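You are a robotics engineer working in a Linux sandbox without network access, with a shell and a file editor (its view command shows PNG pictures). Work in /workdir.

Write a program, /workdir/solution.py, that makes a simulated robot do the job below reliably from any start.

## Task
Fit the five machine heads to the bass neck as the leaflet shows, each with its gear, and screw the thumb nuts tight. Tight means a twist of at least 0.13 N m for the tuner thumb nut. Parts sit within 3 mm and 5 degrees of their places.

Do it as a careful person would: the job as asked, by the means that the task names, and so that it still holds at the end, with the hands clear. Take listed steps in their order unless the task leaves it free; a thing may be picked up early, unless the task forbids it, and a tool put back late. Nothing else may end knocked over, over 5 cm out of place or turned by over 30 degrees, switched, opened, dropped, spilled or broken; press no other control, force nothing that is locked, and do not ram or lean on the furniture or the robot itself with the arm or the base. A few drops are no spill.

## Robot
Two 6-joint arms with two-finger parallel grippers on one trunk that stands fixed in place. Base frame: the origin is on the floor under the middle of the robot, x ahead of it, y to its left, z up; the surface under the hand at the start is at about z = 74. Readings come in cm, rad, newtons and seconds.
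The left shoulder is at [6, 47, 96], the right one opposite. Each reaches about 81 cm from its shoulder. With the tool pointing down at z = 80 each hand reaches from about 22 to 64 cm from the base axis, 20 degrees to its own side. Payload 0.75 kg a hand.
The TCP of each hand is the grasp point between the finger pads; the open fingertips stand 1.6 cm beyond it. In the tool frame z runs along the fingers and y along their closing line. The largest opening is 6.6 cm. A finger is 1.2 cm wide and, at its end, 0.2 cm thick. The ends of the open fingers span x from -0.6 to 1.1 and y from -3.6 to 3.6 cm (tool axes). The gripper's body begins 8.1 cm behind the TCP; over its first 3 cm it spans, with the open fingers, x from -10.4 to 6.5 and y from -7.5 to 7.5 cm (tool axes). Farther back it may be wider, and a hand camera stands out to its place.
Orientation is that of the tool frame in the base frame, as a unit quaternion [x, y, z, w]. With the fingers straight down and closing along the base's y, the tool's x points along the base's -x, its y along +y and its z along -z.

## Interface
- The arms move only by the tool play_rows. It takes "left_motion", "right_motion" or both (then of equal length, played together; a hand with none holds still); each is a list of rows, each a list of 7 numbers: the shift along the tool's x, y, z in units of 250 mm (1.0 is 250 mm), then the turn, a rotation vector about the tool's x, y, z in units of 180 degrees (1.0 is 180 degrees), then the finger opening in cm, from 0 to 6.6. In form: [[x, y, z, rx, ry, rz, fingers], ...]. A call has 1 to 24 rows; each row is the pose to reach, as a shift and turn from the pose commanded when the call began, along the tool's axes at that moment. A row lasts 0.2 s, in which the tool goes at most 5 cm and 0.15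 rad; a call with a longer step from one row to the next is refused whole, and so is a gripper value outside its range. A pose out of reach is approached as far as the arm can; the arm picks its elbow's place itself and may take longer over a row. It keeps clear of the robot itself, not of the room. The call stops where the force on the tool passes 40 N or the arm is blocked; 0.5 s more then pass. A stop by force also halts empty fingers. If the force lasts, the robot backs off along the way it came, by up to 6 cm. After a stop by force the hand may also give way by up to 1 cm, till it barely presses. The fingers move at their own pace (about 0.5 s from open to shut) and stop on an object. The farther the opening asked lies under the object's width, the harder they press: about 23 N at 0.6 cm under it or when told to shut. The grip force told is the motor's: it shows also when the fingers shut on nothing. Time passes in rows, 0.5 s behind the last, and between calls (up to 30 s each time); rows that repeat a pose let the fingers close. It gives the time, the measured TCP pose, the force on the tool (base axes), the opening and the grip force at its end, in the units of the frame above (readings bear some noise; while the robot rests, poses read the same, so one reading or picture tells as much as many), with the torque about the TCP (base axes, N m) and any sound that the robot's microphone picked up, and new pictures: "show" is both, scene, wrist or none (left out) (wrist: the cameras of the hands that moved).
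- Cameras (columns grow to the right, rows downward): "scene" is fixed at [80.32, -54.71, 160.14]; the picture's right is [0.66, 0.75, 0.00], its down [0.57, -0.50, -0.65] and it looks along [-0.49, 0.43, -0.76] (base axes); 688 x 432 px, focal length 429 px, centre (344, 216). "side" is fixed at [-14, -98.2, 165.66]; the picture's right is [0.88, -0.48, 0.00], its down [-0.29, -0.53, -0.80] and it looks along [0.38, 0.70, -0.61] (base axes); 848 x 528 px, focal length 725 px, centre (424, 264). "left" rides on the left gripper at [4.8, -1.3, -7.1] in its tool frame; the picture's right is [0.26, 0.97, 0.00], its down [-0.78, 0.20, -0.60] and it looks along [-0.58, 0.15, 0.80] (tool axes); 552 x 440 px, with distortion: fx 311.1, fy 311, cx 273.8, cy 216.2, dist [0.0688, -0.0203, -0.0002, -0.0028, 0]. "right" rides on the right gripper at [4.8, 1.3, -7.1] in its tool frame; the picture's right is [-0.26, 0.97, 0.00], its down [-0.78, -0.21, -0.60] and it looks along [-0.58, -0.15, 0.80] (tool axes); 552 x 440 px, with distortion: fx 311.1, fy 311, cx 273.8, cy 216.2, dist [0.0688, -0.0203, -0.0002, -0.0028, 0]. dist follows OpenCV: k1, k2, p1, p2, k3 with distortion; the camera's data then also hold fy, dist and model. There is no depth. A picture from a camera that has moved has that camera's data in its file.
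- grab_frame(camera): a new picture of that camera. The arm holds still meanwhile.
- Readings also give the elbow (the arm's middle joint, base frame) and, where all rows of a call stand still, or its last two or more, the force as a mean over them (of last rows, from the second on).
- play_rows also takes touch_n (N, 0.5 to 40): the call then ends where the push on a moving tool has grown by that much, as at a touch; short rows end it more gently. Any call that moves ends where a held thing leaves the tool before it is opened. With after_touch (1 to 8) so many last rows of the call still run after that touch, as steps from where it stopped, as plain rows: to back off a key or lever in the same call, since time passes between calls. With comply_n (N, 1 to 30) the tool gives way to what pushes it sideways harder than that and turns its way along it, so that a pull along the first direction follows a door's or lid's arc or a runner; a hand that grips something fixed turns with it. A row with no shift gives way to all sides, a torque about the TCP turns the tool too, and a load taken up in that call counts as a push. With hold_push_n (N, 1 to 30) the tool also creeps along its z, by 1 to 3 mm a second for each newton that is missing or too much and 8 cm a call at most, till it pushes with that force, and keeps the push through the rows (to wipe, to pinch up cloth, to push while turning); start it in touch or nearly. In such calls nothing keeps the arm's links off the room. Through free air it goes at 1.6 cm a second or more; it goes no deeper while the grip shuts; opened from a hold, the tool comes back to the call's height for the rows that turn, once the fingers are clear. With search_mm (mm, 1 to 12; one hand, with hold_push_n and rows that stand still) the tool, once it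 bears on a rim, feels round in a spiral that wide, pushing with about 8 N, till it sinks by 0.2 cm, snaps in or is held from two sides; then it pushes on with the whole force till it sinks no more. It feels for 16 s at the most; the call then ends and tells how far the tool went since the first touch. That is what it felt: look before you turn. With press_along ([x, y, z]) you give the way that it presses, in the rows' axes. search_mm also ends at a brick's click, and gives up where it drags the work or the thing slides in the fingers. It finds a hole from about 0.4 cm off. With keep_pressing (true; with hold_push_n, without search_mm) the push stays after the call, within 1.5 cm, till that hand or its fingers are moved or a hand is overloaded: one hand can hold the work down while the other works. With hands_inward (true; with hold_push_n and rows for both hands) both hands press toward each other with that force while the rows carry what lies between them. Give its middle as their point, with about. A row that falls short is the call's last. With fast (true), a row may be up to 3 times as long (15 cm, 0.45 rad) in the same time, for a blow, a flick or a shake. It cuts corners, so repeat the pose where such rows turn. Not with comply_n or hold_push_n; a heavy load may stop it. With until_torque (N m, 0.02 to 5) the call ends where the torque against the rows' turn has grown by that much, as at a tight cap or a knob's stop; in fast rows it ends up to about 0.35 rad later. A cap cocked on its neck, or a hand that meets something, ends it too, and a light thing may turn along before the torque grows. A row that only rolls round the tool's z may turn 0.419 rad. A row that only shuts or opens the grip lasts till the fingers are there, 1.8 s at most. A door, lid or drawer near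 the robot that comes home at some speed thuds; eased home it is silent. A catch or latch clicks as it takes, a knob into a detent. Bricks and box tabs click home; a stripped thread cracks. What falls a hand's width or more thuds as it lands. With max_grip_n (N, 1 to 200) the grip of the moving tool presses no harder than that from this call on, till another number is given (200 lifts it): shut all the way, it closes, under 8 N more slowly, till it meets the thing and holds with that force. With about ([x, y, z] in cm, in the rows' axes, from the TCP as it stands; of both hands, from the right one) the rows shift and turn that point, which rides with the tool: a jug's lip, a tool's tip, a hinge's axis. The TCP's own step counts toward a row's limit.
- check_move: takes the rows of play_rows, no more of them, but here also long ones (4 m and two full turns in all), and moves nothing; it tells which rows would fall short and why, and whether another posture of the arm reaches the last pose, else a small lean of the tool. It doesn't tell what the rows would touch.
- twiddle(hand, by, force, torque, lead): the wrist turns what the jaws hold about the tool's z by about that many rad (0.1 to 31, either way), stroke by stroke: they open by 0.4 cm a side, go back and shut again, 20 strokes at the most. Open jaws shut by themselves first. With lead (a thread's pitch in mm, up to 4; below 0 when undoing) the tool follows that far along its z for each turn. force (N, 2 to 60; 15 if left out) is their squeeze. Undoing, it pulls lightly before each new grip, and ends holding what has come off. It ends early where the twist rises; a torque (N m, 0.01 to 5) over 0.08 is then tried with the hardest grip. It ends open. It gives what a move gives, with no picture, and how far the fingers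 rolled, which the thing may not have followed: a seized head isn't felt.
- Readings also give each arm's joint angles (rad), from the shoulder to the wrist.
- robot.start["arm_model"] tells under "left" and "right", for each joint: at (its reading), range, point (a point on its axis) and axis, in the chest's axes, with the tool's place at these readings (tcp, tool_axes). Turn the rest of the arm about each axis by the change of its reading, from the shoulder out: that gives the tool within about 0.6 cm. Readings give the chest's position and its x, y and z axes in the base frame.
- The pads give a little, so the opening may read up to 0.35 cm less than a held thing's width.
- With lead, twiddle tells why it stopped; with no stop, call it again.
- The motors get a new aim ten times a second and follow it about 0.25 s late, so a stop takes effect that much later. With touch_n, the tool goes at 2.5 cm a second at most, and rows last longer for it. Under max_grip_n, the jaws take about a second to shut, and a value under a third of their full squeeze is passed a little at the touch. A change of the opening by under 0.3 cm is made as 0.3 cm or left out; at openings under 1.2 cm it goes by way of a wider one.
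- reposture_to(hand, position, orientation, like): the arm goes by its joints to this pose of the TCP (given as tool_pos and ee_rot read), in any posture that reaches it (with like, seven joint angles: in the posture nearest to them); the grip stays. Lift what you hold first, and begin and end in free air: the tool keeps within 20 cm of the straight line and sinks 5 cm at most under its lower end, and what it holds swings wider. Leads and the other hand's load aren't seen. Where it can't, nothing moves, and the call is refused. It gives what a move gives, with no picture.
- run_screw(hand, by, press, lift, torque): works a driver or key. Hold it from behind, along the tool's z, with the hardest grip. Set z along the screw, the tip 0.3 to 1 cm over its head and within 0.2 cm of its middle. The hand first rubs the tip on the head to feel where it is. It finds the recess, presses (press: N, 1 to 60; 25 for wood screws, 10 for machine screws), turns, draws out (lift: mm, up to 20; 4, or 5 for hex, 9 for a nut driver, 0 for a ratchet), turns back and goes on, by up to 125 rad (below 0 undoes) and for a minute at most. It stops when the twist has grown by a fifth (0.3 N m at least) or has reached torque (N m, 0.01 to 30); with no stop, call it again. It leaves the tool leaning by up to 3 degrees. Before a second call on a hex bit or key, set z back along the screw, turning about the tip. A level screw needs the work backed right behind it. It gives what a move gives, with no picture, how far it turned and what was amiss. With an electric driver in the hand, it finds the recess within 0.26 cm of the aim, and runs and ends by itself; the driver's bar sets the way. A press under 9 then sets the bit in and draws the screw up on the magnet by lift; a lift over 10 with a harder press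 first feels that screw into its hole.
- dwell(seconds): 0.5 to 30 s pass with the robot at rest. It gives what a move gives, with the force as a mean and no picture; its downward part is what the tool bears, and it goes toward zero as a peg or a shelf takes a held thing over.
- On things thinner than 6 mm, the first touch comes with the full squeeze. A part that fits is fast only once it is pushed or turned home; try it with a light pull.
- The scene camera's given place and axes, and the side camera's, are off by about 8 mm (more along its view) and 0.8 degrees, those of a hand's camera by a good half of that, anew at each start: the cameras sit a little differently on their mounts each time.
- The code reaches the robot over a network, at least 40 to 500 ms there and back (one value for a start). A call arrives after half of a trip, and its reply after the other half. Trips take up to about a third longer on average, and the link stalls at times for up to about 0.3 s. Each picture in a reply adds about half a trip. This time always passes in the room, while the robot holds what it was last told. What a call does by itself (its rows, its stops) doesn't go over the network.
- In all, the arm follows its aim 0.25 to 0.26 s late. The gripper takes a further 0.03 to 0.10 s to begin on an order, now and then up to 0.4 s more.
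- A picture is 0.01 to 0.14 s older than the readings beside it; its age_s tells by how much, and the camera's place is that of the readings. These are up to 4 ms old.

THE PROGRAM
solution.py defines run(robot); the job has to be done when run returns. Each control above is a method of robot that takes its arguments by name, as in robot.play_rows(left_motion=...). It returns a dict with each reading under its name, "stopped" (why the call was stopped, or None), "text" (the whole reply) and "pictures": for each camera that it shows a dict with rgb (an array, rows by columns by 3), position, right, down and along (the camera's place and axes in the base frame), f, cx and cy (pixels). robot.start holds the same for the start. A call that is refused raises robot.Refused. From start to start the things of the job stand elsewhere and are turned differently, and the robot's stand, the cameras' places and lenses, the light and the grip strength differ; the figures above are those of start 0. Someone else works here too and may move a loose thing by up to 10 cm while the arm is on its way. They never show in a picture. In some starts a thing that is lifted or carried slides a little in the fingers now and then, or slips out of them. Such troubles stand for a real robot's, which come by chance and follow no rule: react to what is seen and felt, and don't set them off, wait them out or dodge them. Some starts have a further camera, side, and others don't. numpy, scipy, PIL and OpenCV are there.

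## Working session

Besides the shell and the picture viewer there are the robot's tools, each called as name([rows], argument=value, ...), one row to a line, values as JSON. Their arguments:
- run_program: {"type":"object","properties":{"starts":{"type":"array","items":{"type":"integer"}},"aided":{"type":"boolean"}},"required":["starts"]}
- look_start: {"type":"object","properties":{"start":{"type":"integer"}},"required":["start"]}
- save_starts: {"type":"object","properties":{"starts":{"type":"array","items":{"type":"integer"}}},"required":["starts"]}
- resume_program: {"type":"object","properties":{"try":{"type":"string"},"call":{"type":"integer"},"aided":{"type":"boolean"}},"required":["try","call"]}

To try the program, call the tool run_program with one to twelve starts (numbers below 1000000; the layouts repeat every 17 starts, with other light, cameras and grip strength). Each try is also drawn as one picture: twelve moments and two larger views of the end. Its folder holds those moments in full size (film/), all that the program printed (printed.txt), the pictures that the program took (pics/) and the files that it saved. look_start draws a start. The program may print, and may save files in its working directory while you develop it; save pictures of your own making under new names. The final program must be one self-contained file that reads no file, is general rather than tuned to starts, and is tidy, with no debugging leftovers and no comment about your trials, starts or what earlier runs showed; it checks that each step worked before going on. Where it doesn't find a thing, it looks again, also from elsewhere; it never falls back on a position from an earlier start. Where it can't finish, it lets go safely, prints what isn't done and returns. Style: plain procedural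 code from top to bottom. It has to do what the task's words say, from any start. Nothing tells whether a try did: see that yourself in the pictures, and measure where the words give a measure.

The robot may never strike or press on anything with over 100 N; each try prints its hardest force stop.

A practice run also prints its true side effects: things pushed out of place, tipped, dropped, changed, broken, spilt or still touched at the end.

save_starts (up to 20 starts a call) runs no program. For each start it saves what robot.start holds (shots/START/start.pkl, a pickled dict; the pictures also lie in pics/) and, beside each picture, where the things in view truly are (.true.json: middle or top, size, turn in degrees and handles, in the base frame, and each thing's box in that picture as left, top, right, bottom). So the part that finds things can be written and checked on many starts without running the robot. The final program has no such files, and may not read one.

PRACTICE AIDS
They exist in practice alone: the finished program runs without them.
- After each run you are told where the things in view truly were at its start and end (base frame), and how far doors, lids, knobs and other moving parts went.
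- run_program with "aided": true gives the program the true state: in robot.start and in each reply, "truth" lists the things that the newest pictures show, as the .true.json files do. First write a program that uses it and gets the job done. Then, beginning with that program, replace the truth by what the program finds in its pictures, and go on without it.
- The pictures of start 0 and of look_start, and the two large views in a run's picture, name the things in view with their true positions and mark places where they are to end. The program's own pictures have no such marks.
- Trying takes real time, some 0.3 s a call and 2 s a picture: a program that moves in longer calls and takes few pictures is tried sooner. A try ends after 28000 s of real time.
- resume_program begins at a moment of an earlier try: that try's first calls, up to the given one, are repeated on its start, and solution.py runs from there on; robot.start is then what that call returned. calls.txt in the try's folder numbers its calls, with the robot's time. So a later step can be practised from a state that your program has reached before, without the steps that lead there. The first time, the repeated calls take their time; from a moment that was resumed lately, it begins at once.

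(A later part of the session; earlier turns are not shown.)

```bash
cd /workdir; cat src/50_shapes.py src/60_grasps.py
```

```text
# ---------------------------------------------------------------- the parts and their outlines in a picture

def drum(radius, low, high, at=(0, 0), n=24):
    return np.vstack([circle(radius, n, low), circle(radius, n, high)]) + [*at, 0]


def head_pieces():
    """A machine head as convex pieces: z along its stud, x toward its paddle, the origin under its plate."""
    ring = drum(0.42, 0, 0.17, n=12)
    plate = np.vstack([ring + [x, y, 0] for x in (-1.12, 1.12) for y in (-1.03, 2.11)])
    paddle = np.vstack([drum(0.94, -0.18, 0.18, n=32), drum(1, -0.09, 0.09, n=32)])
    a = np.arctan2(paddle[:, 1], paddle[:, 0])
    paddle[:, :2] *= (1 - 0.035 * np.cos(3 * a) - 0.013 * np.cos(5 * a))[:, None] * [1.527, 1.675]
    return [plate, np.vstack([drum(0.69, -3.01, 0), circle(0.62, 24, -3.08)]), drum(0.33, 0.17, 0.82), drum(0.21, 0.82, 1.5),
            drum(0.17, -0.54, 0, PIN[:2]), paddle + [5.35, 1.94, 0.69],
            drum(0.39, -1.23, 1.23, (1.94, 0.69))[:, [2, 0, 1]], drum(0.27, 1.47, 4.0, (1.94, 0.69))[:, [2, 0, 1]],
            corners((1.23, 1.47), (1.53, 2.35), (0.17, 1.16)), corners((-1.47, -1.23), (1.53, 2.35), (0.17, 1.16))]


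HEAD = SimpleNamespace(
    name="machine head", look="metal", size=7.0, faint=0.38, clear=0.48, middle=np.array([1.5, 1.0, 0.0]), pieces=head_pieces(),
    solids=[box([-1.54, -1.45, 0], [1.54, 2.53, 0.18]), rod([0, 0, -3.15], [0, 0, 0], 0.7), rod([0, 0, 0], [0, 0, 1.6], 0.34),
            rod([-1.25, 1.94, 0.69], [1.25, 1.94, 0.69], 0.42), rod([1.4, 1.94, 0.7], [4, 1.94, 0.7], 0.27),
            box([-1.48, 1.53, 0], [-1.22, 2.35, 1.17]), box([1.22, 1.53, 0], [1.48, 2.35, 1.17]),
            rod([5.3, 1.94, 0.5], [5.3, 1.94, 0.9], 1.68), rod([0, 1.9, -0.55], [0, 1.9, 0], 0.2)],
    core=np.vstack([corners((-1.1, 0, 1.1), (-1, 0.5, 2), [0.1]), corners((-0.3, 0.3), [0], (-1, -1.8, -2.7)), [[0, 0, 1.1]],
                    corners((-1, 0, 1, 2.2, 3.2), [1.94], [0.7]), circle(1.15, 8) + [5.35, 1.94, 0.69], [[5.35, 1.94, 0.69]]]),
    usual=RACK_SEATS, turns=Rotation.random(4000, random_state=0).as_matrix(), doubt=[1, 1, 1, 0.3, 0.3, 0.3])
AXIS_TURNS = np.array([np.eye(3)] + [rot_z(a) @ rot_y(tilt) for tilt in (0.5, 1.0, np.pi / 2) for a in np.arange(12) * np.pi / 6])
GEAR = SimpleNamespace(
    name="gear", look="brass", size=2.7, faint=0.5, clear=0.5, middle=np.array([0, 0, 0.35]), pieces=[drum(1.31, 0, 0.7, n=40)],
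    solids=[rod([0, 0, 0], [0, 0, 0.7], 1.36)], core=drum(1.1, 0.1, 0.6, n=8),
    usual=[pose(p=peg) for peg in PEGS], turns=AXIS_TURNS, doubt=[1, 1, 1, 0.2, 0.2, 1e-3])
NUT = SimpleNamespace(
    name="thumb nut", look="black", size=2.0, faint=0.55, clear=0.55, middle=np.array([0, 0, 0.55]),
    pieces=[np.vstack([drum(0.885, 0, 0.95, n=32), circle(0.78, 32, 1.1)])],
    solids=[rod([0, 0, 0], [0, 0, 1.1], 0.9)], core=drum(0.75, 0.12, 0.95, n=8),
    usual=[], turns=AXIS_TURNS, doubt=[1, 1, 1, 0.2, 0.2, 1e-3])
# Colour differences count in full at an edge; brightness, which highlights spoil, counts a little.
EDGE_COLOURS = {"metal": np.float32([[1, -0.5, 0.08], [-1, -0.5, 0.08], [0, 0.95, 0.05]]),
                "brass": np.float32([[0.3, -0.5, 0.1], [-0.3, -0.5, 0.1], [0, 1.0, 0.05]]),
                "black": np.float32([[0.6, 0, 0], [0, 0.6, 0], [0, 0, 0.4]])}


def hull_mask(view, hulls):
    mask = np.zeros(view.rgb.shape[:2], np.uint8)
    for hull in hulls:
        cv2.fillConvexPoly(mask, np.round(np.clip(hull, -3000, 3000) * 16).astype(np.int32), 1, shift=4)
    return mask


def hidden(view):
    """The pixels that the fingers of either hand cover."""
    if "hidden" not in view.maps:
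        levels, hulls = np.r_[1.62, np.arange(1, -6.1, -0.5)], []
        other = inv(camera(view)) @ true_pose(OTHER[view.hand], view.other[0])
        for M, width in [(inv(mount(view.hand)), view.width)] + [(other, view.other[1])] * int(other[2, 3] > 5):
            for side in (-1, 1):
                pixels = project(view, apply(M, finger(side, width, levels)))
                pixels = pixels.reshape(len(levels), -1, 2).astype(np.float32)
                hulls += [cv2.convexHull(np.vstack(pixels[k:k + 2]))[:, 0] for k in range(len(levels) - 1)]
        view.maps["hidden"] = cv2.dilate(hull_mask(view, hulls), np.ones((7, 7), np.uint8))
    return view.maps["hidden"]


def ramp(value, none, full):
    return np.clip((value - none) / (full - none), 0, 1)


def likeness(view, look):
    """For each pixel, 0 to 1: how much it looks like metal, brass (with its glare or matt) or black plastic."""
    if look not in view.maps:
        rgb = cv2.GaussianBlur(view.rgb.astype(np.float32), (0, 0), 0.7)
        rgb *= 1 + (view.gains - 1) * ramp(rgb.min(2, keepdims=True), 250, 210)
        red, blue = tints(rgb)
        green = rgb[..., 1]
        if look == "metal":
            like = ramp(red, 0.5, 0.1) * ramp(blue - 0.04 * ramp(green, 170, 220), -0.17, -0.08)
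        elif look == "matt brass":
            like = ramp(blue - np.interp(red, [0.05, 0.3, 0.4, 0.55], [-0.3, -0.52, -0.52, -0.2]), 0, -0.12)
        elif look == "brass":
            like = np.maximum(likeness(view, "matt brass"), 0.65 * ramp(green, 185, 205) * ramp(red, 0.11, 0.06))
        else:
            grey = ramp(red, 0.5, 0.25) * ramp(red, -0.14, -0.06) * ramp(blue, -0.25, -0.15)
            shade = rgb.max(2) / np.percentile(rgb.max(2)[::8, ::8], 65)
            like = np.maximum(grey * ramp(green, 180, 150) * ramp(shade, 1.0, 0.8), ramp(shade, 0.44, 0.28))
        view.maps[look] = like.astype(np.float32)
    return view.maps[look]


def outline(view, M, shape, spacing=2.5):
    """The visible outline of a part at M in the camera's frame: its points, their pixels and normals."""
    hulls, rows = [], []
    for piece in shape.pieces:
        pixels = project(view, apply(M, piece))
        order = cv2.convexHull(pixels.astype(np.float32), returnPoints=False)[:, 0]
        loop = np.r_[order, order[0]]
        sides = np.diff(pixels[loop], axis=0) + 1e-9
        length = np.r_[0, np.cumsum(norm(sides, axis=1))]
        at = np.arange(spacing / 2, min(length[-1], 2000), spacing)
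        k = np.searchsorted(length, at) - 1
        share = ((at - length[k]) / (length[k + 1] - length[k]))[:, None]
        rows.append(np.c_[piece[loop[k]] * (1 - share) + piece[loop[k + 1]] * share, unit(sides[k][:, ::-1] * [1, -1])])
        hulls.append(pixels[order])
    rows = np.vstack(rows)
    pixels = project(view, apply(M, rows[:, :3]))
    beside = pixels + 2.2 * rows[:, 3:]
    seen = in_frame(view, beside)
    x, y = np.round(beside[seen]).astype(int).T
    seen[seen] = (hull_mask(view, hulls) | hidden(view))[y, x] == 0
    C, local = camera(view), apply(M, rows[:, :3])
    seen &= distance(WOOD, apply(C, local - unit(local) * np.array([0.3, 1.2, 2.5])[:, None, None]), 0.1).min(0) > -0.15
    return rows[seen, :3], pixels[seen], rows[seen, 3:]


def edges(view, look, pixels, normals, reach):
    """How far along each normal the part's edge lies, and how clear it is."""
    if "edge " + look not in view.maps:
        view.maps["edge " + look] = (view.rgb * view.gains) @ EDGE_COLOURS[look]
    steps = np.arange(-reach - 2, reach + 2.1, 0.5)
    lines = pixels[:, None] + steps[:, None] * normals[:, None]
    colour, like, at = sample(view.maps["edge " + look], lines), sample(likeness(view, look), lines), steps[4:-4]
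    change = norm(colour[:, 5:-3] - colour[:, 3:-5], axis=2)
    merit = np.sqrt(change) * np.maximum(like[:, :-8] - like[:, 8:] + 0.15, 0.02) * np.exp(-0.5 * (at / reach) ** 2)
    change *= abs(at - at[merit.argmax(1)][:, None]) < 1.3
    w = np.maximum(change - change.max(1, keepdims=True) / 2, 0) + 1e-9
    return (w * at).sum(1) / w.sum(1), np.clip(merit.max(1) / 2, 0, 1)


def fit(shape, sights, T, spread, reaches, frame=None):
    """Fit a part's pose to sights, each a view with the pose of T's frame in its camera.

    The spread holds for shifts and turns in the given frame, or else in the part's own. The last unknown is by how
    many pixels the picture widens the part. Gives the pose and the share of the outline that lies on an edge.
    """
    frame = T if frame is None else frame
    x, share, inner = np.zeros(7), 0.0, inv(frame) @ T
    for reach in reaches:
        found = []
        for view, M in sights:
            points, pixels, normals = outline(view, M @ nudged(frame, x) @ inner, shape, max(2.0, reach / 2))
            if len(points):
                offset, weight = edges(view, shape.look, pixels, normals, reach)
                found.append((view, M, points, pixels + offset[:, None] * normals, normals, weight))
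        if not found:
            return T, 0.0

        def misses(y):
            P = nudged(frame, y) @ inner
            return np.concatenate([(((project(view, apply(M @ P, points)) - goal) * normals).sum(1) + y[6]) * weight
                                   for view, M, points, goal, normals, weight in found])

        x = solve(misses, x, [*spread, 0.3], max(reach / 5, 0.5), 2)[0]
        weight = np.concatenate([f[5] for f in found])
        share = np.mean(weight * (abs(misses(x)) < 1.2 * weight))
    return nudged(frame, x) @ inner, float(share)


def silhouette(view, M, shape):
    """The pixels that a part at M in the camera's frame covers."""
    return hull_mask(view, [cv2.convexHull(project(view, apply(M, piece)).astype(np.float32))[:, 0] for piece in shape.pieces])


def on_board(views):
    return [(view, inv(camera(view))) for view in views]


def in_hand(views):
    return [(view, inv(mount(view.hand))) for view in views]




# ---------------------------------------------------------------- grasps, and the way from one to the next

TIP = np.array([0.39, 0.0, 1.62])   # the middle of the fingertips' edge
LEANS = np.radians([-62, -58, -54, -50, -46, -41, -35, -28, -20, -10, 0, 10, 20, 28, 35, 41, 46, 50, 54, 58, 62])


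def pinches(name, frame, depth, bearings, leans, width, play_, cost):
    """Grasps about the frame's z: the fingers close across it and their lowest corner lies depth below its origin."""
    grasps = []
    for bearing in np.radians(bearings):
        for lean in leans:
            R, edge = DOWN @ rot_y(lean), 0.51 * np.sign(lean)
            corner = np.array([edge * np.cos(2 * lean), 0, -depth])
            T = frame @ pose(rot_z(bearing)) @ pose(R, corner - R @ (TIP - [edge, 0, 0]))
            grasps.append(SimpleNamespace(name=name, T=T, width=width, opening=width + 2 * play_, cost=cost + 0.3 * lean ** 2))
    return grasps


def fits_round(shape, grasp):
    """Whether the fingers pass the rest of the part as they close."""
    dense = np.linspace(1.62, -6, 40)
    fingers = np.vstack([finger(side, opening, dense) for side in (-1, 1)
                         for opening in np.linspace(grasp.width + 0.3, grasp.opening + 0.2, 3)])
    fingers = np.vstack([fingers, (fingers[:-2] + fingers[2:]) / 2])
    return distance(shape.solids, apply(grasp.T, fingers)).min() > 0.11


def head_grasps():
    round_ = np.arange(0, 360, 7.5)
    grasps = pinches("stud and worm", pose(p=[0, 1.0, 0.7]), 0.38, (0, 180), LEANS, 2.69, 0.55, 0.0)
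    grasps += pinches("stud", pose(p=[0, 0, 0.7]), 0.38, round_, LEANS, 0.68, 0.6, 0.9)
    for leans, cost in (LEANS[LEANS >= 0], 0.1), (LEANS[LEANS < 0], 0.9):
        grasps += pinches("plate", pose(p=[0, 0, 0.09]), 0.4, (90, 270), leans, 3.08, 0.55, cost)
    grasps += pinches("paddle", pose(p=[5.35, 1.94, 0.69]), 0.5, range(0, 360, 30), LEANS[4:-4:2], 3.3, 0.55, 0.8)
    for a in np.radians(range(0, 360, 30)):
        grasps += pinches("post", pose(rot_z(a) @ rot_y(np.pi / 2), [0, 0, -1.9]), 0.5, (0, 180), LEANS[4:-4:2], 1.38, 0.6, 0.6)
    return [grasp for grasp in grasps if fits_round(HEAD, grasp)]


def nut_grasps():
    """The first kind serves to screw a nut on; the others get it out of a corner or turn it up."""
    middle = pose(p=NUT.middle)
    grasps = pinches("rim", middle, 0.35, [0], LEANS, 1.75, 0.575, 0.0)
    grasps += pinches("top", middle, -0.05, [0], LEANS[3:-3], 1.75, 0.35, 0.7)
    for tilt in (-0.22, 0.22):
        grasps += pinches("top", middle @ pose(rot_x(tilt)), 0.05, [0], LEANS[3:-3], 1.75, 0.35, 0.9)
    grasps += pinches("foot", middle @ pose(rot_x(np.pi)), 0.35, [0], LEANS[::2], 1.75, 0.575, 0.0)
    grasps += pinches("side", middle @ pose(rot_y(np.pi / 2)), 0.3, (0, 180), LEANS[8:-8], 1.75, 0.35, 0.2)
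    return grasps + pinches("ends", middle @ pose(rot_y(np.pi / 2)), 0.3, (90, 270), LEANS[6:-6], 1.1, 0.45, 0.2)


SPINS = np.array([pose(rot_z(a)) for a in np.radians(range(0, 360, 10))])
HEAD.grasps, HEAD.spins = head_grasps(), SPINS[:1]
GEAR.grasps, GEAR.spins = pinches("rim", pose(p=[0, 0, 0.35]), 0.25, [0], LEANS, 2.65, 0.5, 0.0), SPINS
NUT.grasps, NUT.spins = nut_grasps(), SPINS
LYING = Rotation.align_vectors([UP], [[0.1, -0.844, 0.527]])[0].as_matrix()
HEAD.rests = [rot_z(a) @ LYING for a in np.radians(range(0, 360, 20))]
GEAR.rests = [np.eye(3)]
NUT.rests = [np.eye(3)] * 3 + [rot_z(a) @ rot_y(np.pi / 2) for a in np.radians(range(0, 360, 45))]
# How far each part needs room to rise, and how far it is lifted before it can be drawn back along the fingers.
HEAD.rise, GEAR.rise, NUT.rise = 4.0, 1.8, 1.6
HEAD.lift, GEAR.lift, NUT.lift = 4.0, 1.8, 0.4
# Fingers that stand closer than this don't hold the part, whichever way it has turned.
HEAD.thinnest, GEAR.thinnest, NUT.thinnest = 0.25, 0.55, 0.9
# How far a part may be from where it was seen (board's axes), and how far it may slide in the fingers (tool's axes).
HEAD.shift, HEAD.slide = [0.3, 0.3, 0.05, 0.02, 0.02, 0.03], [0.2, 0.06, 0.2, 0.15, 0.15, 0.15]
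GEAR.shift = NUT.shift = [0.3, 0.3, 0.01, 0.002, 0.002, 0.002]
GEAR.slide = NUT.slide = [0.1, 0.02, 0.1, 0.005, 0.05, 0.005]


def backed(T, by):
    """Tool poses drawn back along the fingers."""
    return T @ pose(p=[0, 0, -by])


def grasp_costs(hand, grasps, places, solids, rise):
    """How awkward each grasp is on a part at each of these places, with room to rise; infinite if it can't be done."""
    T = (places[:, None] @ np.array([grasp.T for grasp in grasps])).reshape(-1, 4, 4)
    openings, costs = np.tile([grasp.opening for grasp in grasps], len(places)), np.full(len(T), np.inf)
    for opening in np.unique(openings):
        k, points = np.flatnonzero((openings == opening) & (T[:, 2, 2] < -0.4)), gripper_points(opening)
        if len(k):
            reach = np.min([slack(joints_for(hand, P)) for P in (T[k], backed(T[k], 3), shifted(T[k], rise * UP))], 0)
            k, reach = k[reach > 0.01], reach[reach > 0.01]
            free = room(T[k], points, solids, 0.1) > 0.05
            k, reach = k[free], reach[free]
            beside = np.minimum(room(shifted(T[k], 0.4 * UP), points, solids, 0.45), room(backed(T[k], 3), points, solids, 0.45))
            tight = 2.5 * (0.45 - beside) + 12 * np.maximum(0.3 - reach, 0) ** 2 + 0.4 * (1 + T[k, 2, 2])
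            costs[k] = np.where(beside > 0.05, tight, np.inf)
    return costs.reshape(len(places), -1) + [grasp.cost for grasp in grasps]


def cost_table(choices, places, spins, solids, rise):
    """The costs by place, by spin about the part's axis, and by choice of hand and grasp."""
    table = np.zeros((len(places) * len(spins), len(choices)))
    for hand in SIDE:
        own = [k for k, choice in enumerate(choices) if choice[0] == hand]
        if own and len(places):
            table[:, own] = grasp_costs(hand, [choices[k][1] for k in own], (places[:, None] @ spins).reshape(-1, 4, 4), solids, rise)
    return table.reshape(len(places), len(spins), len(choices))


def easiest(shape, choices, places, solids, rise):
    """For each place and each choice of hand and grasp: the least cost, and the part's pose spun to suit it."""
    table = cost_table(choices, places, shape.spins, solids, rise)
    return table.min(1), places[:, None] @ shape.spins[table.argmin(1)]


NOTCH = np.radians(5)
STROKES = {3: 1.5, 4: 0.8, 5: 0.55, 6: 0.4, 9: 0.0}   # half a stroke's length in notches, and what its shortness costs


def strokes(choices, place, solids):
    """For each choice of hand and grasp, the best stroke about a stud: its cost, the nut's pose midway, half its length."""
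    spins = np.array([pose(rot_z(a)) for a in np.arange(72) * NOTCH])
    fit_ = [k for k, (_, grasp) in enumerate(choices) if grasp.name == "rim"]
    table = np.full((len(spins), len(choices)), np.inf)
    table[:, fit_] = cost_table([choices[k] for k in fit_], place[None], spins, solids, NUT.rise)[0]
    costs = np.vstack([np.max([np.roll(table, k, 0) for k in range(-half, half + 1)], 0) + extra for half, extra in STROKES.items()])
    kind, spin = np.divmod(costs.argmin(0), len(spins))
    return costs.min(0), place @ spins[spin], np.array(list(STROKES))[kind] * NOTCH


def all_choices(shape):
    return [(hand, grasp) for hand in SIDE for grasp in shape.grasps]


def resting_places(part, rests):
    """Poses, turned as these rests are, in which the part lies free on the mat between the two arms."""
    shape, solids, places = part.shape, obstacles(part)[len(BENCH):], []
    spots = corners((-12, -9), range(4, 29, 6), [0]) if shape is HEAD else corners((-13.5, -10.5), range(-8, 23, 6), [0])
    for spot in spots:
        for R in rests:
            low = (np.vstack(shape.pieces) @ R[2]).min()
            places.append(pose(R, (spot - R @ shape.middle) * [1, 1, 0] + (MAT_TOP - low) * UP))
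    places = np.array(places)
    points = skin(shape.solids, 1.0) @ np.swapaxes(places[:, :3, :3], 1, 2) + places[:, None, :3, 3]
    places = places[(distance(solids, points).min(1) > (1.2 if shape is HEAD else 2.5)) & (points[..., 0].min(1) > -16.5)]
    return job.random.permutation(places)[:60 if shape is HEAD else 16]


def pick_costs(part, choices, solids):
    """What it costs to take the part where it lies. Grasps that failed there cost more, and tight ones come last."""
    for give in (0, 0.2, 0.4):
        near = solids[:len(BENCH)] + shrunk(solids[len(BENCH):], give)
        costs, poses = (row[0] for row in easiest(part.shape, choices, part.T[None], near, part.shape.rise))
        if np.isfinite(costs).any():
            break
    for k, (hand, grasp) in enumerate(choices):
        costs[k] += sum(0.7 * (gap(T, poses[k] @ grasp.T) < np.array([2, 0.35])).all() for other, T in job.failed if other == hand)
    return costs + 3 * give, poses


def plan(part, goal):
    """The next move of a part toward its goal: straight there, or to a place on the mat that serves better.

    With no goal, any place on the mat will do. Gives the hand, the grasp, the part's pose before and after as the
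    grasp has them, and whether that is the goal.
    """
    shape, solids, choices = part.shape, obstacles(part), all_choices(part.shape)
    first = pick_costs(part, choices, solids)
    if goal is None:
        last = np.full(len(choices), np.inf), first[1]
    elif shape is NUT:
        last = strokes(choices, goal, solids)
    else:
        costs, ends = easiest(shape, choices, np.array([goal, shifted(goal, 0.4 * UP)]), solids, shape.rise)
        higher = np.isinf(costs[0]) & [grasp.name == "plate" for _, grasp in choices]
        last = np.where(higher, costs[1], costs[0]), np.where(higher[:, None, None], ends[1], ends[0])
    table, poses = np.array([first[0], last[0]]), np.array([first[1], last[1]])
    if table.sum(0).min() > table[1].min() + 1.2 or goal is None:
        usable = [np.argsort(row + job.random.uniform(0, 1.5, len(row)))[:min(np.isfinite(row).sum(), 110 if shape is HEAD else 30)] for row in table]
        chosen = np.unique(np.concatenate([*usable, [table.sum(0).argmin()]]))
        choices = [choices[k] for k in chosen]
        more = easiest(shape, choices, shifted(resting_places(part, shape.rests), 0.1 * UP), solids, 3)
        table, poses = np.vstack([table[:, chosen], more[0]]), np.vstack([poses[:, chosen], shifted(more[1], -0.1 * UP)])
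    to_go = np.r_[np.inf, 0, 30 - poses[2:, 0, 2, 2]]
    for _ in range(3):
        onward = (table + to_go[:, None]).min(0)
        to_go[2:] = np.minimum(to_go[2:], 0.6 + (table[2:] + onward).min(1))
    total = table[0] + table + to_go[:, None]
    place, k = np.unravel_index(total.argmin(), total.shape)
    if not np.isfinite(total[place, k]):
        raise Trouble("no hand can get hold of the %s" % shape.name)
    return SimpleNamespace(hand=choices[k][0], grasp=choices[k][1], start=poses[0, k], end=poses[place, k], last=place == 1,
                           cost=total[place, k])
```

```bash
cd /workdir; cat src/65_handle.py src/70_screw.py
```

```text
# ---------------------------------------------------------------- picking up and putting down

PINCH = pose(p=TIP - 0.4 * UP)


def held_pose(hand):
    return tool(hand) @ job.arm[hand].hold


def grips(hand, grasp):
    """Whether the fingers stand as wide as this grasp needs."""
    return -min(0.5, grasp.width / 4) < job.arm[hand].width - grasp.width < 0.15


def note_hold(hand, T):
    """The fingers have shut on a part at T, which has centred it between them."""
    arm = job.arm[hand]
    meant = inv(arm.grasp.T)
    arm.hold = shifted(meant, (inv(tool(hand)) @ T - meant)[:3, 3] * [1, 0, 1])
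    arm.first = arm.hold  # DEV


def check_hold(hand):
    """Look at the part in the fingers and note how it sits there. Gives the picture.

    A machine head mirrors the wood, so only a very clear fit counts as long as it seems to sit as before.
    """
    arm, view = job.arm[hand], snap(hand)
    shape, sights = arm.part.shape, in_hand([view])
    fits = [fit(shape, sights, arm.hold, shape.slide, (4, 3, 2), PINCH)]
    steady = fits[0][1] > 0.47 and gap(fits[0][0], arm.hold)[1] < 0.17
    for swings in (np.linspace(-1, 1, 9), np.linspace(1.25, 2 * np.pi - 1.25, 16)):
        if shape is HEAD and max(share for _, share in fits) < 0.7:
            swung = [turned(arm.hold, [0, a, 0], PINCH[:3, 3]) for a in swings]
            fits += [fit(shape, sights, T, shape.slide, (10, 8, 6, 4, 3, 2), PINCH) for T in swung]
    hold, share = max(fits, key=lambda found: found[1] * cover(sights, shape, found[0])[0])
    n = len(outline(view, sights[0][1] @ hold, shape)[0])
    if n > (50 if shape is HEAD else 100) and share > (0.77 if shape is HEAD and steady else 0.5):
        arm.hold = hold
    arm.part.T = held_pose(hand)
    keep(view, 'hold', held=arm.hold, shape=shape.look, first=arm.first); print('   hold n %d share %.2f like %.2f w %.2f' % (n, share, cover(sights, shape, arm.hold)[0], arm.width), (inv(arm.first) @ hold)[:3, 3].round(2), np.degrees(turn_of(inv(arm.first) @ hold)).round(1))  # DEV
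    if not grips(hand, arm.grasp) or shape is HEAD and share <= 0.5 and not steady:
        raise Trouble("the %s has slipped in the fingers" % shape.name)
    return view


def actual_grasp(hand):
    arm = job.arm[hand]
    return SimpleNamespace(**{**vars(arm.grasp), "T": inv(arm.hold)})


def check_reach(hand, place):
    """Make sure that the part, as it now sits in the fingers, can still be brought to its place."""
    arm, grasp = job.arm[hand], actual_grasp(hand)
    solids = BENCH + shrunk(obstacles()[len(BENCH):], 0.15)
    crooked = gap(grasp.T, arm.grasp.T)[1] > 0.1
    if slack(joints_for(hand, np.array([place, shifted(place, arm.part.shape.rise * UP)]) @ grasp.T)).min() < -0.03 or \
            crooked and np.isinf(grasp_costs(hand, [grasp], shifted(place, 0.2 * UP)[None], solids, 1)[0, 0]):
        raise Trouble("the %s sits too crooked in the fingers" % arm.part.shape.name)


def pick(part, step):
    """Close in on the part, with a last look on the way, take it and lift it."""
    hand, grasp, shape, arm = step.hand, step.grasp, part.shape, job.arm[step.hand]
    part.T = step.start
    job.failed.append((hand, part.T @ grasp.T))
    park(OTHER[hand])
    travel(hand, backed(part.T @ grasp.T, 3), grasp.opening)
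    for back in (2.0, 1.2):
        view = snap(hand)
        T, quality = refit(part, [view], shape.shift)
        keep(view, 'last', H=T, shape=shape.look); print('   last look q %.2f' % quality, (T - part.T)[:3, 3].round(2), np.degrees(gap(T, part.T)[1]).round(1))  # DEV
        if quality < 0.4 or gap(T, part.T)[0] > 0.7:
            raise Trouble("the %s no longer lies where it was seen" % shape.name)
        part.T = T
        move(hand, backed(part.T @ grasp.T, back), 0.5)
    move(hand, backed(part.T @ grasp.T, 0.5), 0.3)
    settle(hand, part.T @ grasp.T, 0.15)
    tell(hand, 'at part', part.T @ grasp.T)  # DEV
    set_fingers(hand, 0)
    tell(hand, 'shut', part.T @ grasp.T)  # DEV
    if not grips(hand, grasp):
        raise Trouble("the fingers missed the %s" % shape.name)
    arm.part, arm.grasp = part, grasp
    note_hold(hand, part.T)
    move(hand, shifted(tool(hand), shape.lift * UP), 0.5)
    if shape.lift < shape.rise:
        move(hand, backed(tool(hand), 2.5), 0.5)
    check_hold(hand)
    job.failed.pop()


def let_go(hand):
    """Open the fingers and draw them back."""
    arm = job.arm[hand]
    arm.part.T, arm.part = held_pose(hand), None
    set_fingers(hand, arm.grasp.opening)
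    move(hand, backed(tool(hand), 3), 0.6)


def lower(hand, place, height, learn=0.6, step=0.3):
    """Bring the held part to a height over a place. Gives the height that it got to."""
    move(hand, shifted(place, height * UP) @ inv(job.arm[hand].hold), step, learn)
    tell(hand, 'lower %.2f got %s' % (height, (held_pose(hand) - place)[:3, 3].round(2)))  # DEV
    return held_pose(hand)[2, 3] - place[2, 3]


def lift(hand, place, height):
    """Raise the held part straight up until it is about this high over a place."""
    for extra in (0, 0.3, 0.6):
        short = height - (held_pose(hand) - place)[2, 3]
        if short > 0.25:
            move(hand, shifted(tool(hand), (short + extra) * UP), 0.3, 0)
            tell(hand, 'lift %.2f got %s' % (height, (held_pose(hand) - place)[:3, 3].round(2)))  # DEV


def hover(hand, place, height):
    """Bring the held part well over a place and ease it down to the height."""
    for above in (0.2, 0.1, 0.0):
        lower(hand, place, height + above)
        if norm((held_pose(hand) - place)[:3, 3] - (height + above) * UP) < 0.1:
            break


def carry(hand, place, height):
    """Take the held part to a height over its place, and look how it sits in the fingers there."""
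    check_reach(hand, place)
    travel(hand, shifted(place, height * UP) @ inv(job.arm[hand].hold))
    check_hold(hand)
    check_reach(hand, place)


def put_down(hand, place):
    """Lay the held part on the mat."""
    carry(hand, place, 3)
    lower(hand, place, 0.8, step=0.6)
    lower(hand, place, 0.0, 0)
    let_go(hand)


# ---------------------------------------------------------------- fitting the parts

# The step by which each part is lowered to feel for its hole or stud, and at how many spots it is tried.
HEAD.probe, GEAR.probe, NUT.probe = 0.3, 0.4, 0.5
HEAD.attempts, GEAR.attempts, NUT.attempts = 12, 14, 14
SPOTS = corners(np.arange(-15, 16) * 0.03, np.arange(-15, 16) * 0.03, [0])
STUD_SPREAD = [0.12, 0.12, 0.04, 0.002, 0.002, 0.02]   # how far a fitted head may seem to be from where it was seen


def fitted(shape, seat):
    return next((part for part in job.parts if part.shape is shape and part.seat == seat), None)


def touch_down(hand, place, rim, top):
    """Lower the held part from over the top by short steps, until it is well past the rim or stands on something."""
    step = job.arm[hand].part.shape.probe
    hover(hand, place, top + 0.2)
    height = lower(hand, place, top + 0.1 - step, 0)
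    for _ in range(6):
        if height < rim - 0.33:
            break
        before, height = height, lower(hand, place, max(height - step, rim - 0.25 - step), 0)
        if before - height < 0.04:
            break
    return height


def comes_off(hand, seat):
    """Lift the held part off what it stands on. A nut that has taken its thread brings the head along and goes back."""
    part, low = job.arm[hand].part, held_pose(hand)
    lift(hand, low, 0.85)
    if part.shape is not NUT:
        return True
    head, view, part.T = fitted(HEAD, seat), snap(hand), held_pose(hand)
    risen = shifted(head.T, (part.T - low)[2, 3] * UP)
    down, up = (refit(head, [view], STUD_SPREAD, start=T)[1] for T in (head.T, risen))
    keep(view, 'hangs', H=risen); print('   hangs? down %.2f up %.2f by %.2f' % (down, up, (risen - head.T)[2, 3]))  # DEV
    if up < max(down + 0.1, 0.45):
        return True
    lower(hand, low, 0.3)
    lower(hand, low, -0.15, 0)
    return False


def feel_in(hand, place, seat, rim, depth):
    """Try the held part wherever its hole or stud is likeliest to be, until it sinks this deep below the rim."""
    shape, misses, top = job.arm[hand].part.shape, [], rim
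    for attempt in range(shape.attempts):
        if shape is HEAD:
            find_neck(check_hold(hand))
            place = shifted(SEATS[seat], job.neck)
            check_reach(hand, shifted(place, 0.4 * UP))
        chance = np.exp(-0.5 * (norm(SPOTS, axis=1) / 0.16) ** 2)
        for miss in misses:
            chance *= 1 - 0.9 * np.exp(-0.5 * (norm((place[:3, 3] + SPOTS - miss)[:, :2], axis=1) / 0.08) ** 2)
        there = shifted(place, SPOTS[ndimage.gaussian_filter(chance.reshape(31, 31), 3).argmax()])
        height = touch_down(hand, there, rim, top)
        misses.append(held_pose(hand)[:3, 3])
        if height < rim - depth or not comes_off(hand, seat):
            print('IN', shape.name, 'after', attempt, (held_pose(hand) - place)[:3, 3].round(2))  # DEV
            return there
        top = np.clip(height, rim, rim + 0.3)
    raise Trouble("the %s doesn't go in" % shape.name)


def find_neck(view):
    """Note how far the neck has shifted in its rests, from the holes that this picture shows past the parts."""
    C, arm, shifts = camera(view), job.arm[view.hand], []
    covered = hidden(view).copy()
    for part in job.parts:
        if part.seat is not None or part is arm.part:
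            covered |= silhouette(view, inv(C) @ part.T, part.shape)
    covered, spots = cv2.dilate(covered, np.ones((7, 7), np.uint8)), dark_spots(view)[:, :2]
    for k, hole in enumerate(HOLES[:10]):
        pixel = project(view, apply(inv(C), hole + job.neck))
        if in_frame(view, pixel, 10) and not covered[int(pixel[1]), int(pixel[0])]:
            pixel = min([pixel, *spots], key=lambda spot: norm(spot - pixel) or 12)
            for _ in range(2):
                pixel = None if pixel is None else hole_middle(view, C, k, pixel)
            if pixel is not None:
                shifts.append(on_level(view, C, pixel, NECK_TOP)[0] - hole)
    print('   holes', np.round(shifts, 2).tolist())  # DEV
    job.neck = np.median(shifts, 0) if shifts else job.neck


def insert_head(hand, place, seat):
    """Put the post through its hole and the pin into the small one; lower the head as far as the fingers can go."""
    release = place[2, 3] - NECK_TOP
    carry(hand, place, HEAD.rise + 0.2 - release)
    lower(hand, place, 3.8 - release)
    place = feel_in(hand, place, seat, 3.1, 0.33)
    for height in (1.7, 0.9):
        lower(hand, place, height, 0.3)
    floor = max(-apply(inv(job.arm[hand].hold), gripper_points(job.arm[hand].width))[:, 2].min(), 0)
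    for yaw in (0, 0.05, -0.05, 0.1, -0.1, 0):
        if lower(hand, place @ pose(rot_z(yaw)), floor - 0.2 - 3 * abs(yaw), 0, 0.15) < floor + 0.22:
            break
    let_go(hand)


def find_stud(view, seat):
    """The foot of a machine head's stud, as this picture has it."""
    head = fitted(HEAD, seat)
    T, quality = refit(head, [view], STUD_SPREAD)
    keep(view, 'stud', H=T); print('   stud q %.2f' % quality, (T - head.T)[:3, 3].round(2))  # DEV
    return (T if quality > 0.45 else head.T)[:3, 3]


def over_stud(hand, place, seat):
    """Bring the held gear or nut over a stud. Gives its place by where the picture shows that machine head."""
    rise = job.arm[hand].part.shape.rise
    carry(hand, place, rise)
    lower(hand, place, rise - 0.2)
    return shifted(place, find_stud(check_hold(hand), seat) - fitted(HEAD, seat).T[:3, 3])


def insert_gear(hand, place, seat):
    """Thread the gear onto the stud and let it slide down. If the fingers feel it still up on the shoulder, do it again."""
    arm = job.arm[hand]
    for _ in range(4):
        there = feel_in(hand, over_stud(hand, place, seat), seat, 0.5, 0.28)
        set_fingers(hand, arm.grasp.opening)
        settle(hand, shifted(there, 0.08 * UP) @ arm.grasp.T, 0.15)
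        set_fingers(hand, arm.grasp.width - 0.8)
        tell(hand, 'feel gear', there @ arm.grasp.T)  # DEV
        if not grips(hand, arm.grasp):
            return let_go(hand)
        set_fingers(hand, 0)
        note_hold(hand, shifted(there, -0.18 * UP))
        lift(hand, place, GEAR.rise)
    raise Trouble("the gear doesn't slide down the stud")




# ---------------------------------------------------------------- screwing a thumb nut

FLAT = np.pi / 4      # a nut has eight flats and settles between the fingers on a pair of them
RUN = 42              # flats by which a nut surely runs free from the tip of the stud
GRIP_LEVEL = 1.05     # the fingers work as on a nut this far over the headstock
PRESS = 0.15          # and aim this much lower while they turn it


def swing(hand, midway, grasp, angle, height=0.0, opening=None, learn=0.0):
    """Turn the hand about the upright axis of a nut, to an angle from midway."""
    now = turn_of(inv(midway) @ tool(hand) @ inv(grasp.T))[2]
    angles = np.linspace(now, angle, int(abs(angle - now) / 0.135) + 2)[1:]
    poses = np.array([shifted(midway, height * UP) @ pose(rot_z(a)) for a in angles]) @ grasp.T
    follow(hand, joints_for(hand, poses), opening, learn)


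def stroke(hand, midway, grasp, half, steps, grip=True):
    """Go back with open fingers, grip the nut and turn it on by steps. Gives the twist and the opening after each."""
    arm, felt = job.arm[hand], []
    swing(hand, midway, grasp, half, 0, grasp.opening, 0.5)
    for angle in np.linspace(half, -half, steps + 1)[1:]:
        swing(hand, midway, grasp, angle, -PRESS * grip, 0 if grip else None)
        felt.append((arm.moment[2], arm.width))
        aside = (tool(hand) @ inv(grasp.T) - midway)[:3, 3]
        print('   stroke %d %s a %.2f Mz %.2f w %.2f g %.0f F %s at %s %s' % (job.robot.n, 'grip' if grip else 'idle', angle, arm.moment[2], arm.width, job.reply[hand + '_grip_force'], arm.force, aside.round(2), said()[:200] if 'heard' in said() or 'crack' in said() else ''))  # DEV
        if arm.width < 1.2:
            raise Trouble("the thumb nut isn't between the fingers")
        if norm(aside[:2]) > 0.4:
            break
    return np.array(felt).T


def insert_nut(hand, place, seat):
    """Set the nut on the tip of the stud, turn it back until its thread can take, and give it a first turn."""
    arm, grasp, nut = job.arm[hand], job.arm[hand].grasp, job.arm[hand].part
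    half = strokes([(hand, grasp)], place, obstacles())[2][0]
    place = over_stud(hand, place, seat)
    beside = shifted(place, 0.55 * tool(hand)[:3, 1] * [1, 1, 0])
    rim = touch_down(hand, beside, 0.14, 0.14)
    if comes_off(hand, seat):
        feel_in(hand, place, seat, rim, 0.085)
    midway, as_held = pose(place[:3, :3], held_pose(hand)[:3, 3]), actual_grasp(hand)
    nut.T, nut.flats, arm.part = held_pose(hand), round(2 * half / FLAT), None
    swing(hand, midway, as_held, half, -PRESS)
    swing(hand, midway, as_held, -half, -PRESS - 0.05)
    tell(hand, 'first turn, half %.2f rim %.2f' % (half, rim))  # DEV
    midway[2, 3] = NECK_TOP + GRIP_LEVEL + 0.2
    while nut.flats < 8:
        stroke(hand, midway, grasp, half, 1)
        nut.flats += round(2 * half / FLAT)
    set_fingers(hand, grasp.opening)
    move(hand, backed(tool(hand), 3), 0.6)


def tighten(nut, seat):
    """Run a nut down its stud, then go on by short strokes until the hardest grip slips over its corners. Gives the hand."""
    choices, place = all_choices(NUT), pose(p=[*fitted(HEAD, seat).T[:2, 3], NECK_TOP + GRIP_LEVEL])
    costs, middles, halves = strokes(choices, shifted(place, 0.2 * UP), obstacles(nut))
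    k = np.argmin(costs + [0.5 * nut.worked.count(choice) for choice in range(len(costs))])
    if np.isinf(costs[k]):
        raise Trouble("no hand can turn the thumb nut")
    (hand, grasp), midway, half = choices[k], shifted(middles[k], -0.2 * UP), halves[k]
    print('TIGHTEN', job.robot.n, 't%.0f' % job.reply['clock'], seat, hand, 'lean', np.degrees(np.arcsin(grasp.T[2, 0])).round(), 'half %.2f cost %.2f' % (half, costs[k]))  # DEV
    nut.worked.append(k)
    park(OTHER[hand])
    travel(hand, backed(midway @ grasp.T, 3), grasp.opening)
    move(hand, backed(midway @ grasp.T, 2.2), 0.5)
    midway[:2, 3] = find_stud(snap(hand), seat)[:2]
    for back in (1.2, 0.5, 0.0):
        move(hand, backed(midway @ grasp.T, back), 0.4)
    idle = stroke(hand, midway, grasp, half, 1, False)[0, 0]
    while nut.flats < RUN:
        nut.flats += round(2 * half / FLAT) if stroke(hand, midway, grasp, half, 1)[0, 0] < idle + 0.17 else RUN
    half, firm = min(half, 5 * NOTCH), 0
    idle = np.median(stroke(hand, midway, grasp, half, 3, False)[0])
    for _ in range(40):
        twists, widths = stroke(hand, midway, grasp, half, 3)
        firm = firm + 1 if twists.max() > idle + 0.1 and (np.ptp(widths) > 0.04 or len(widths) < 3) else max(firm - 1, 0)
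        print('   firm', firm)  # DEV
        if firm == 3:
            break
    set_fingers(hand, grasp.opening)
    move(hand, backed(tool(hand), 3), 0.6)
    if firm < 3:
        raise Trouble("the thumb nut doesn't get tight")
    return hand
```

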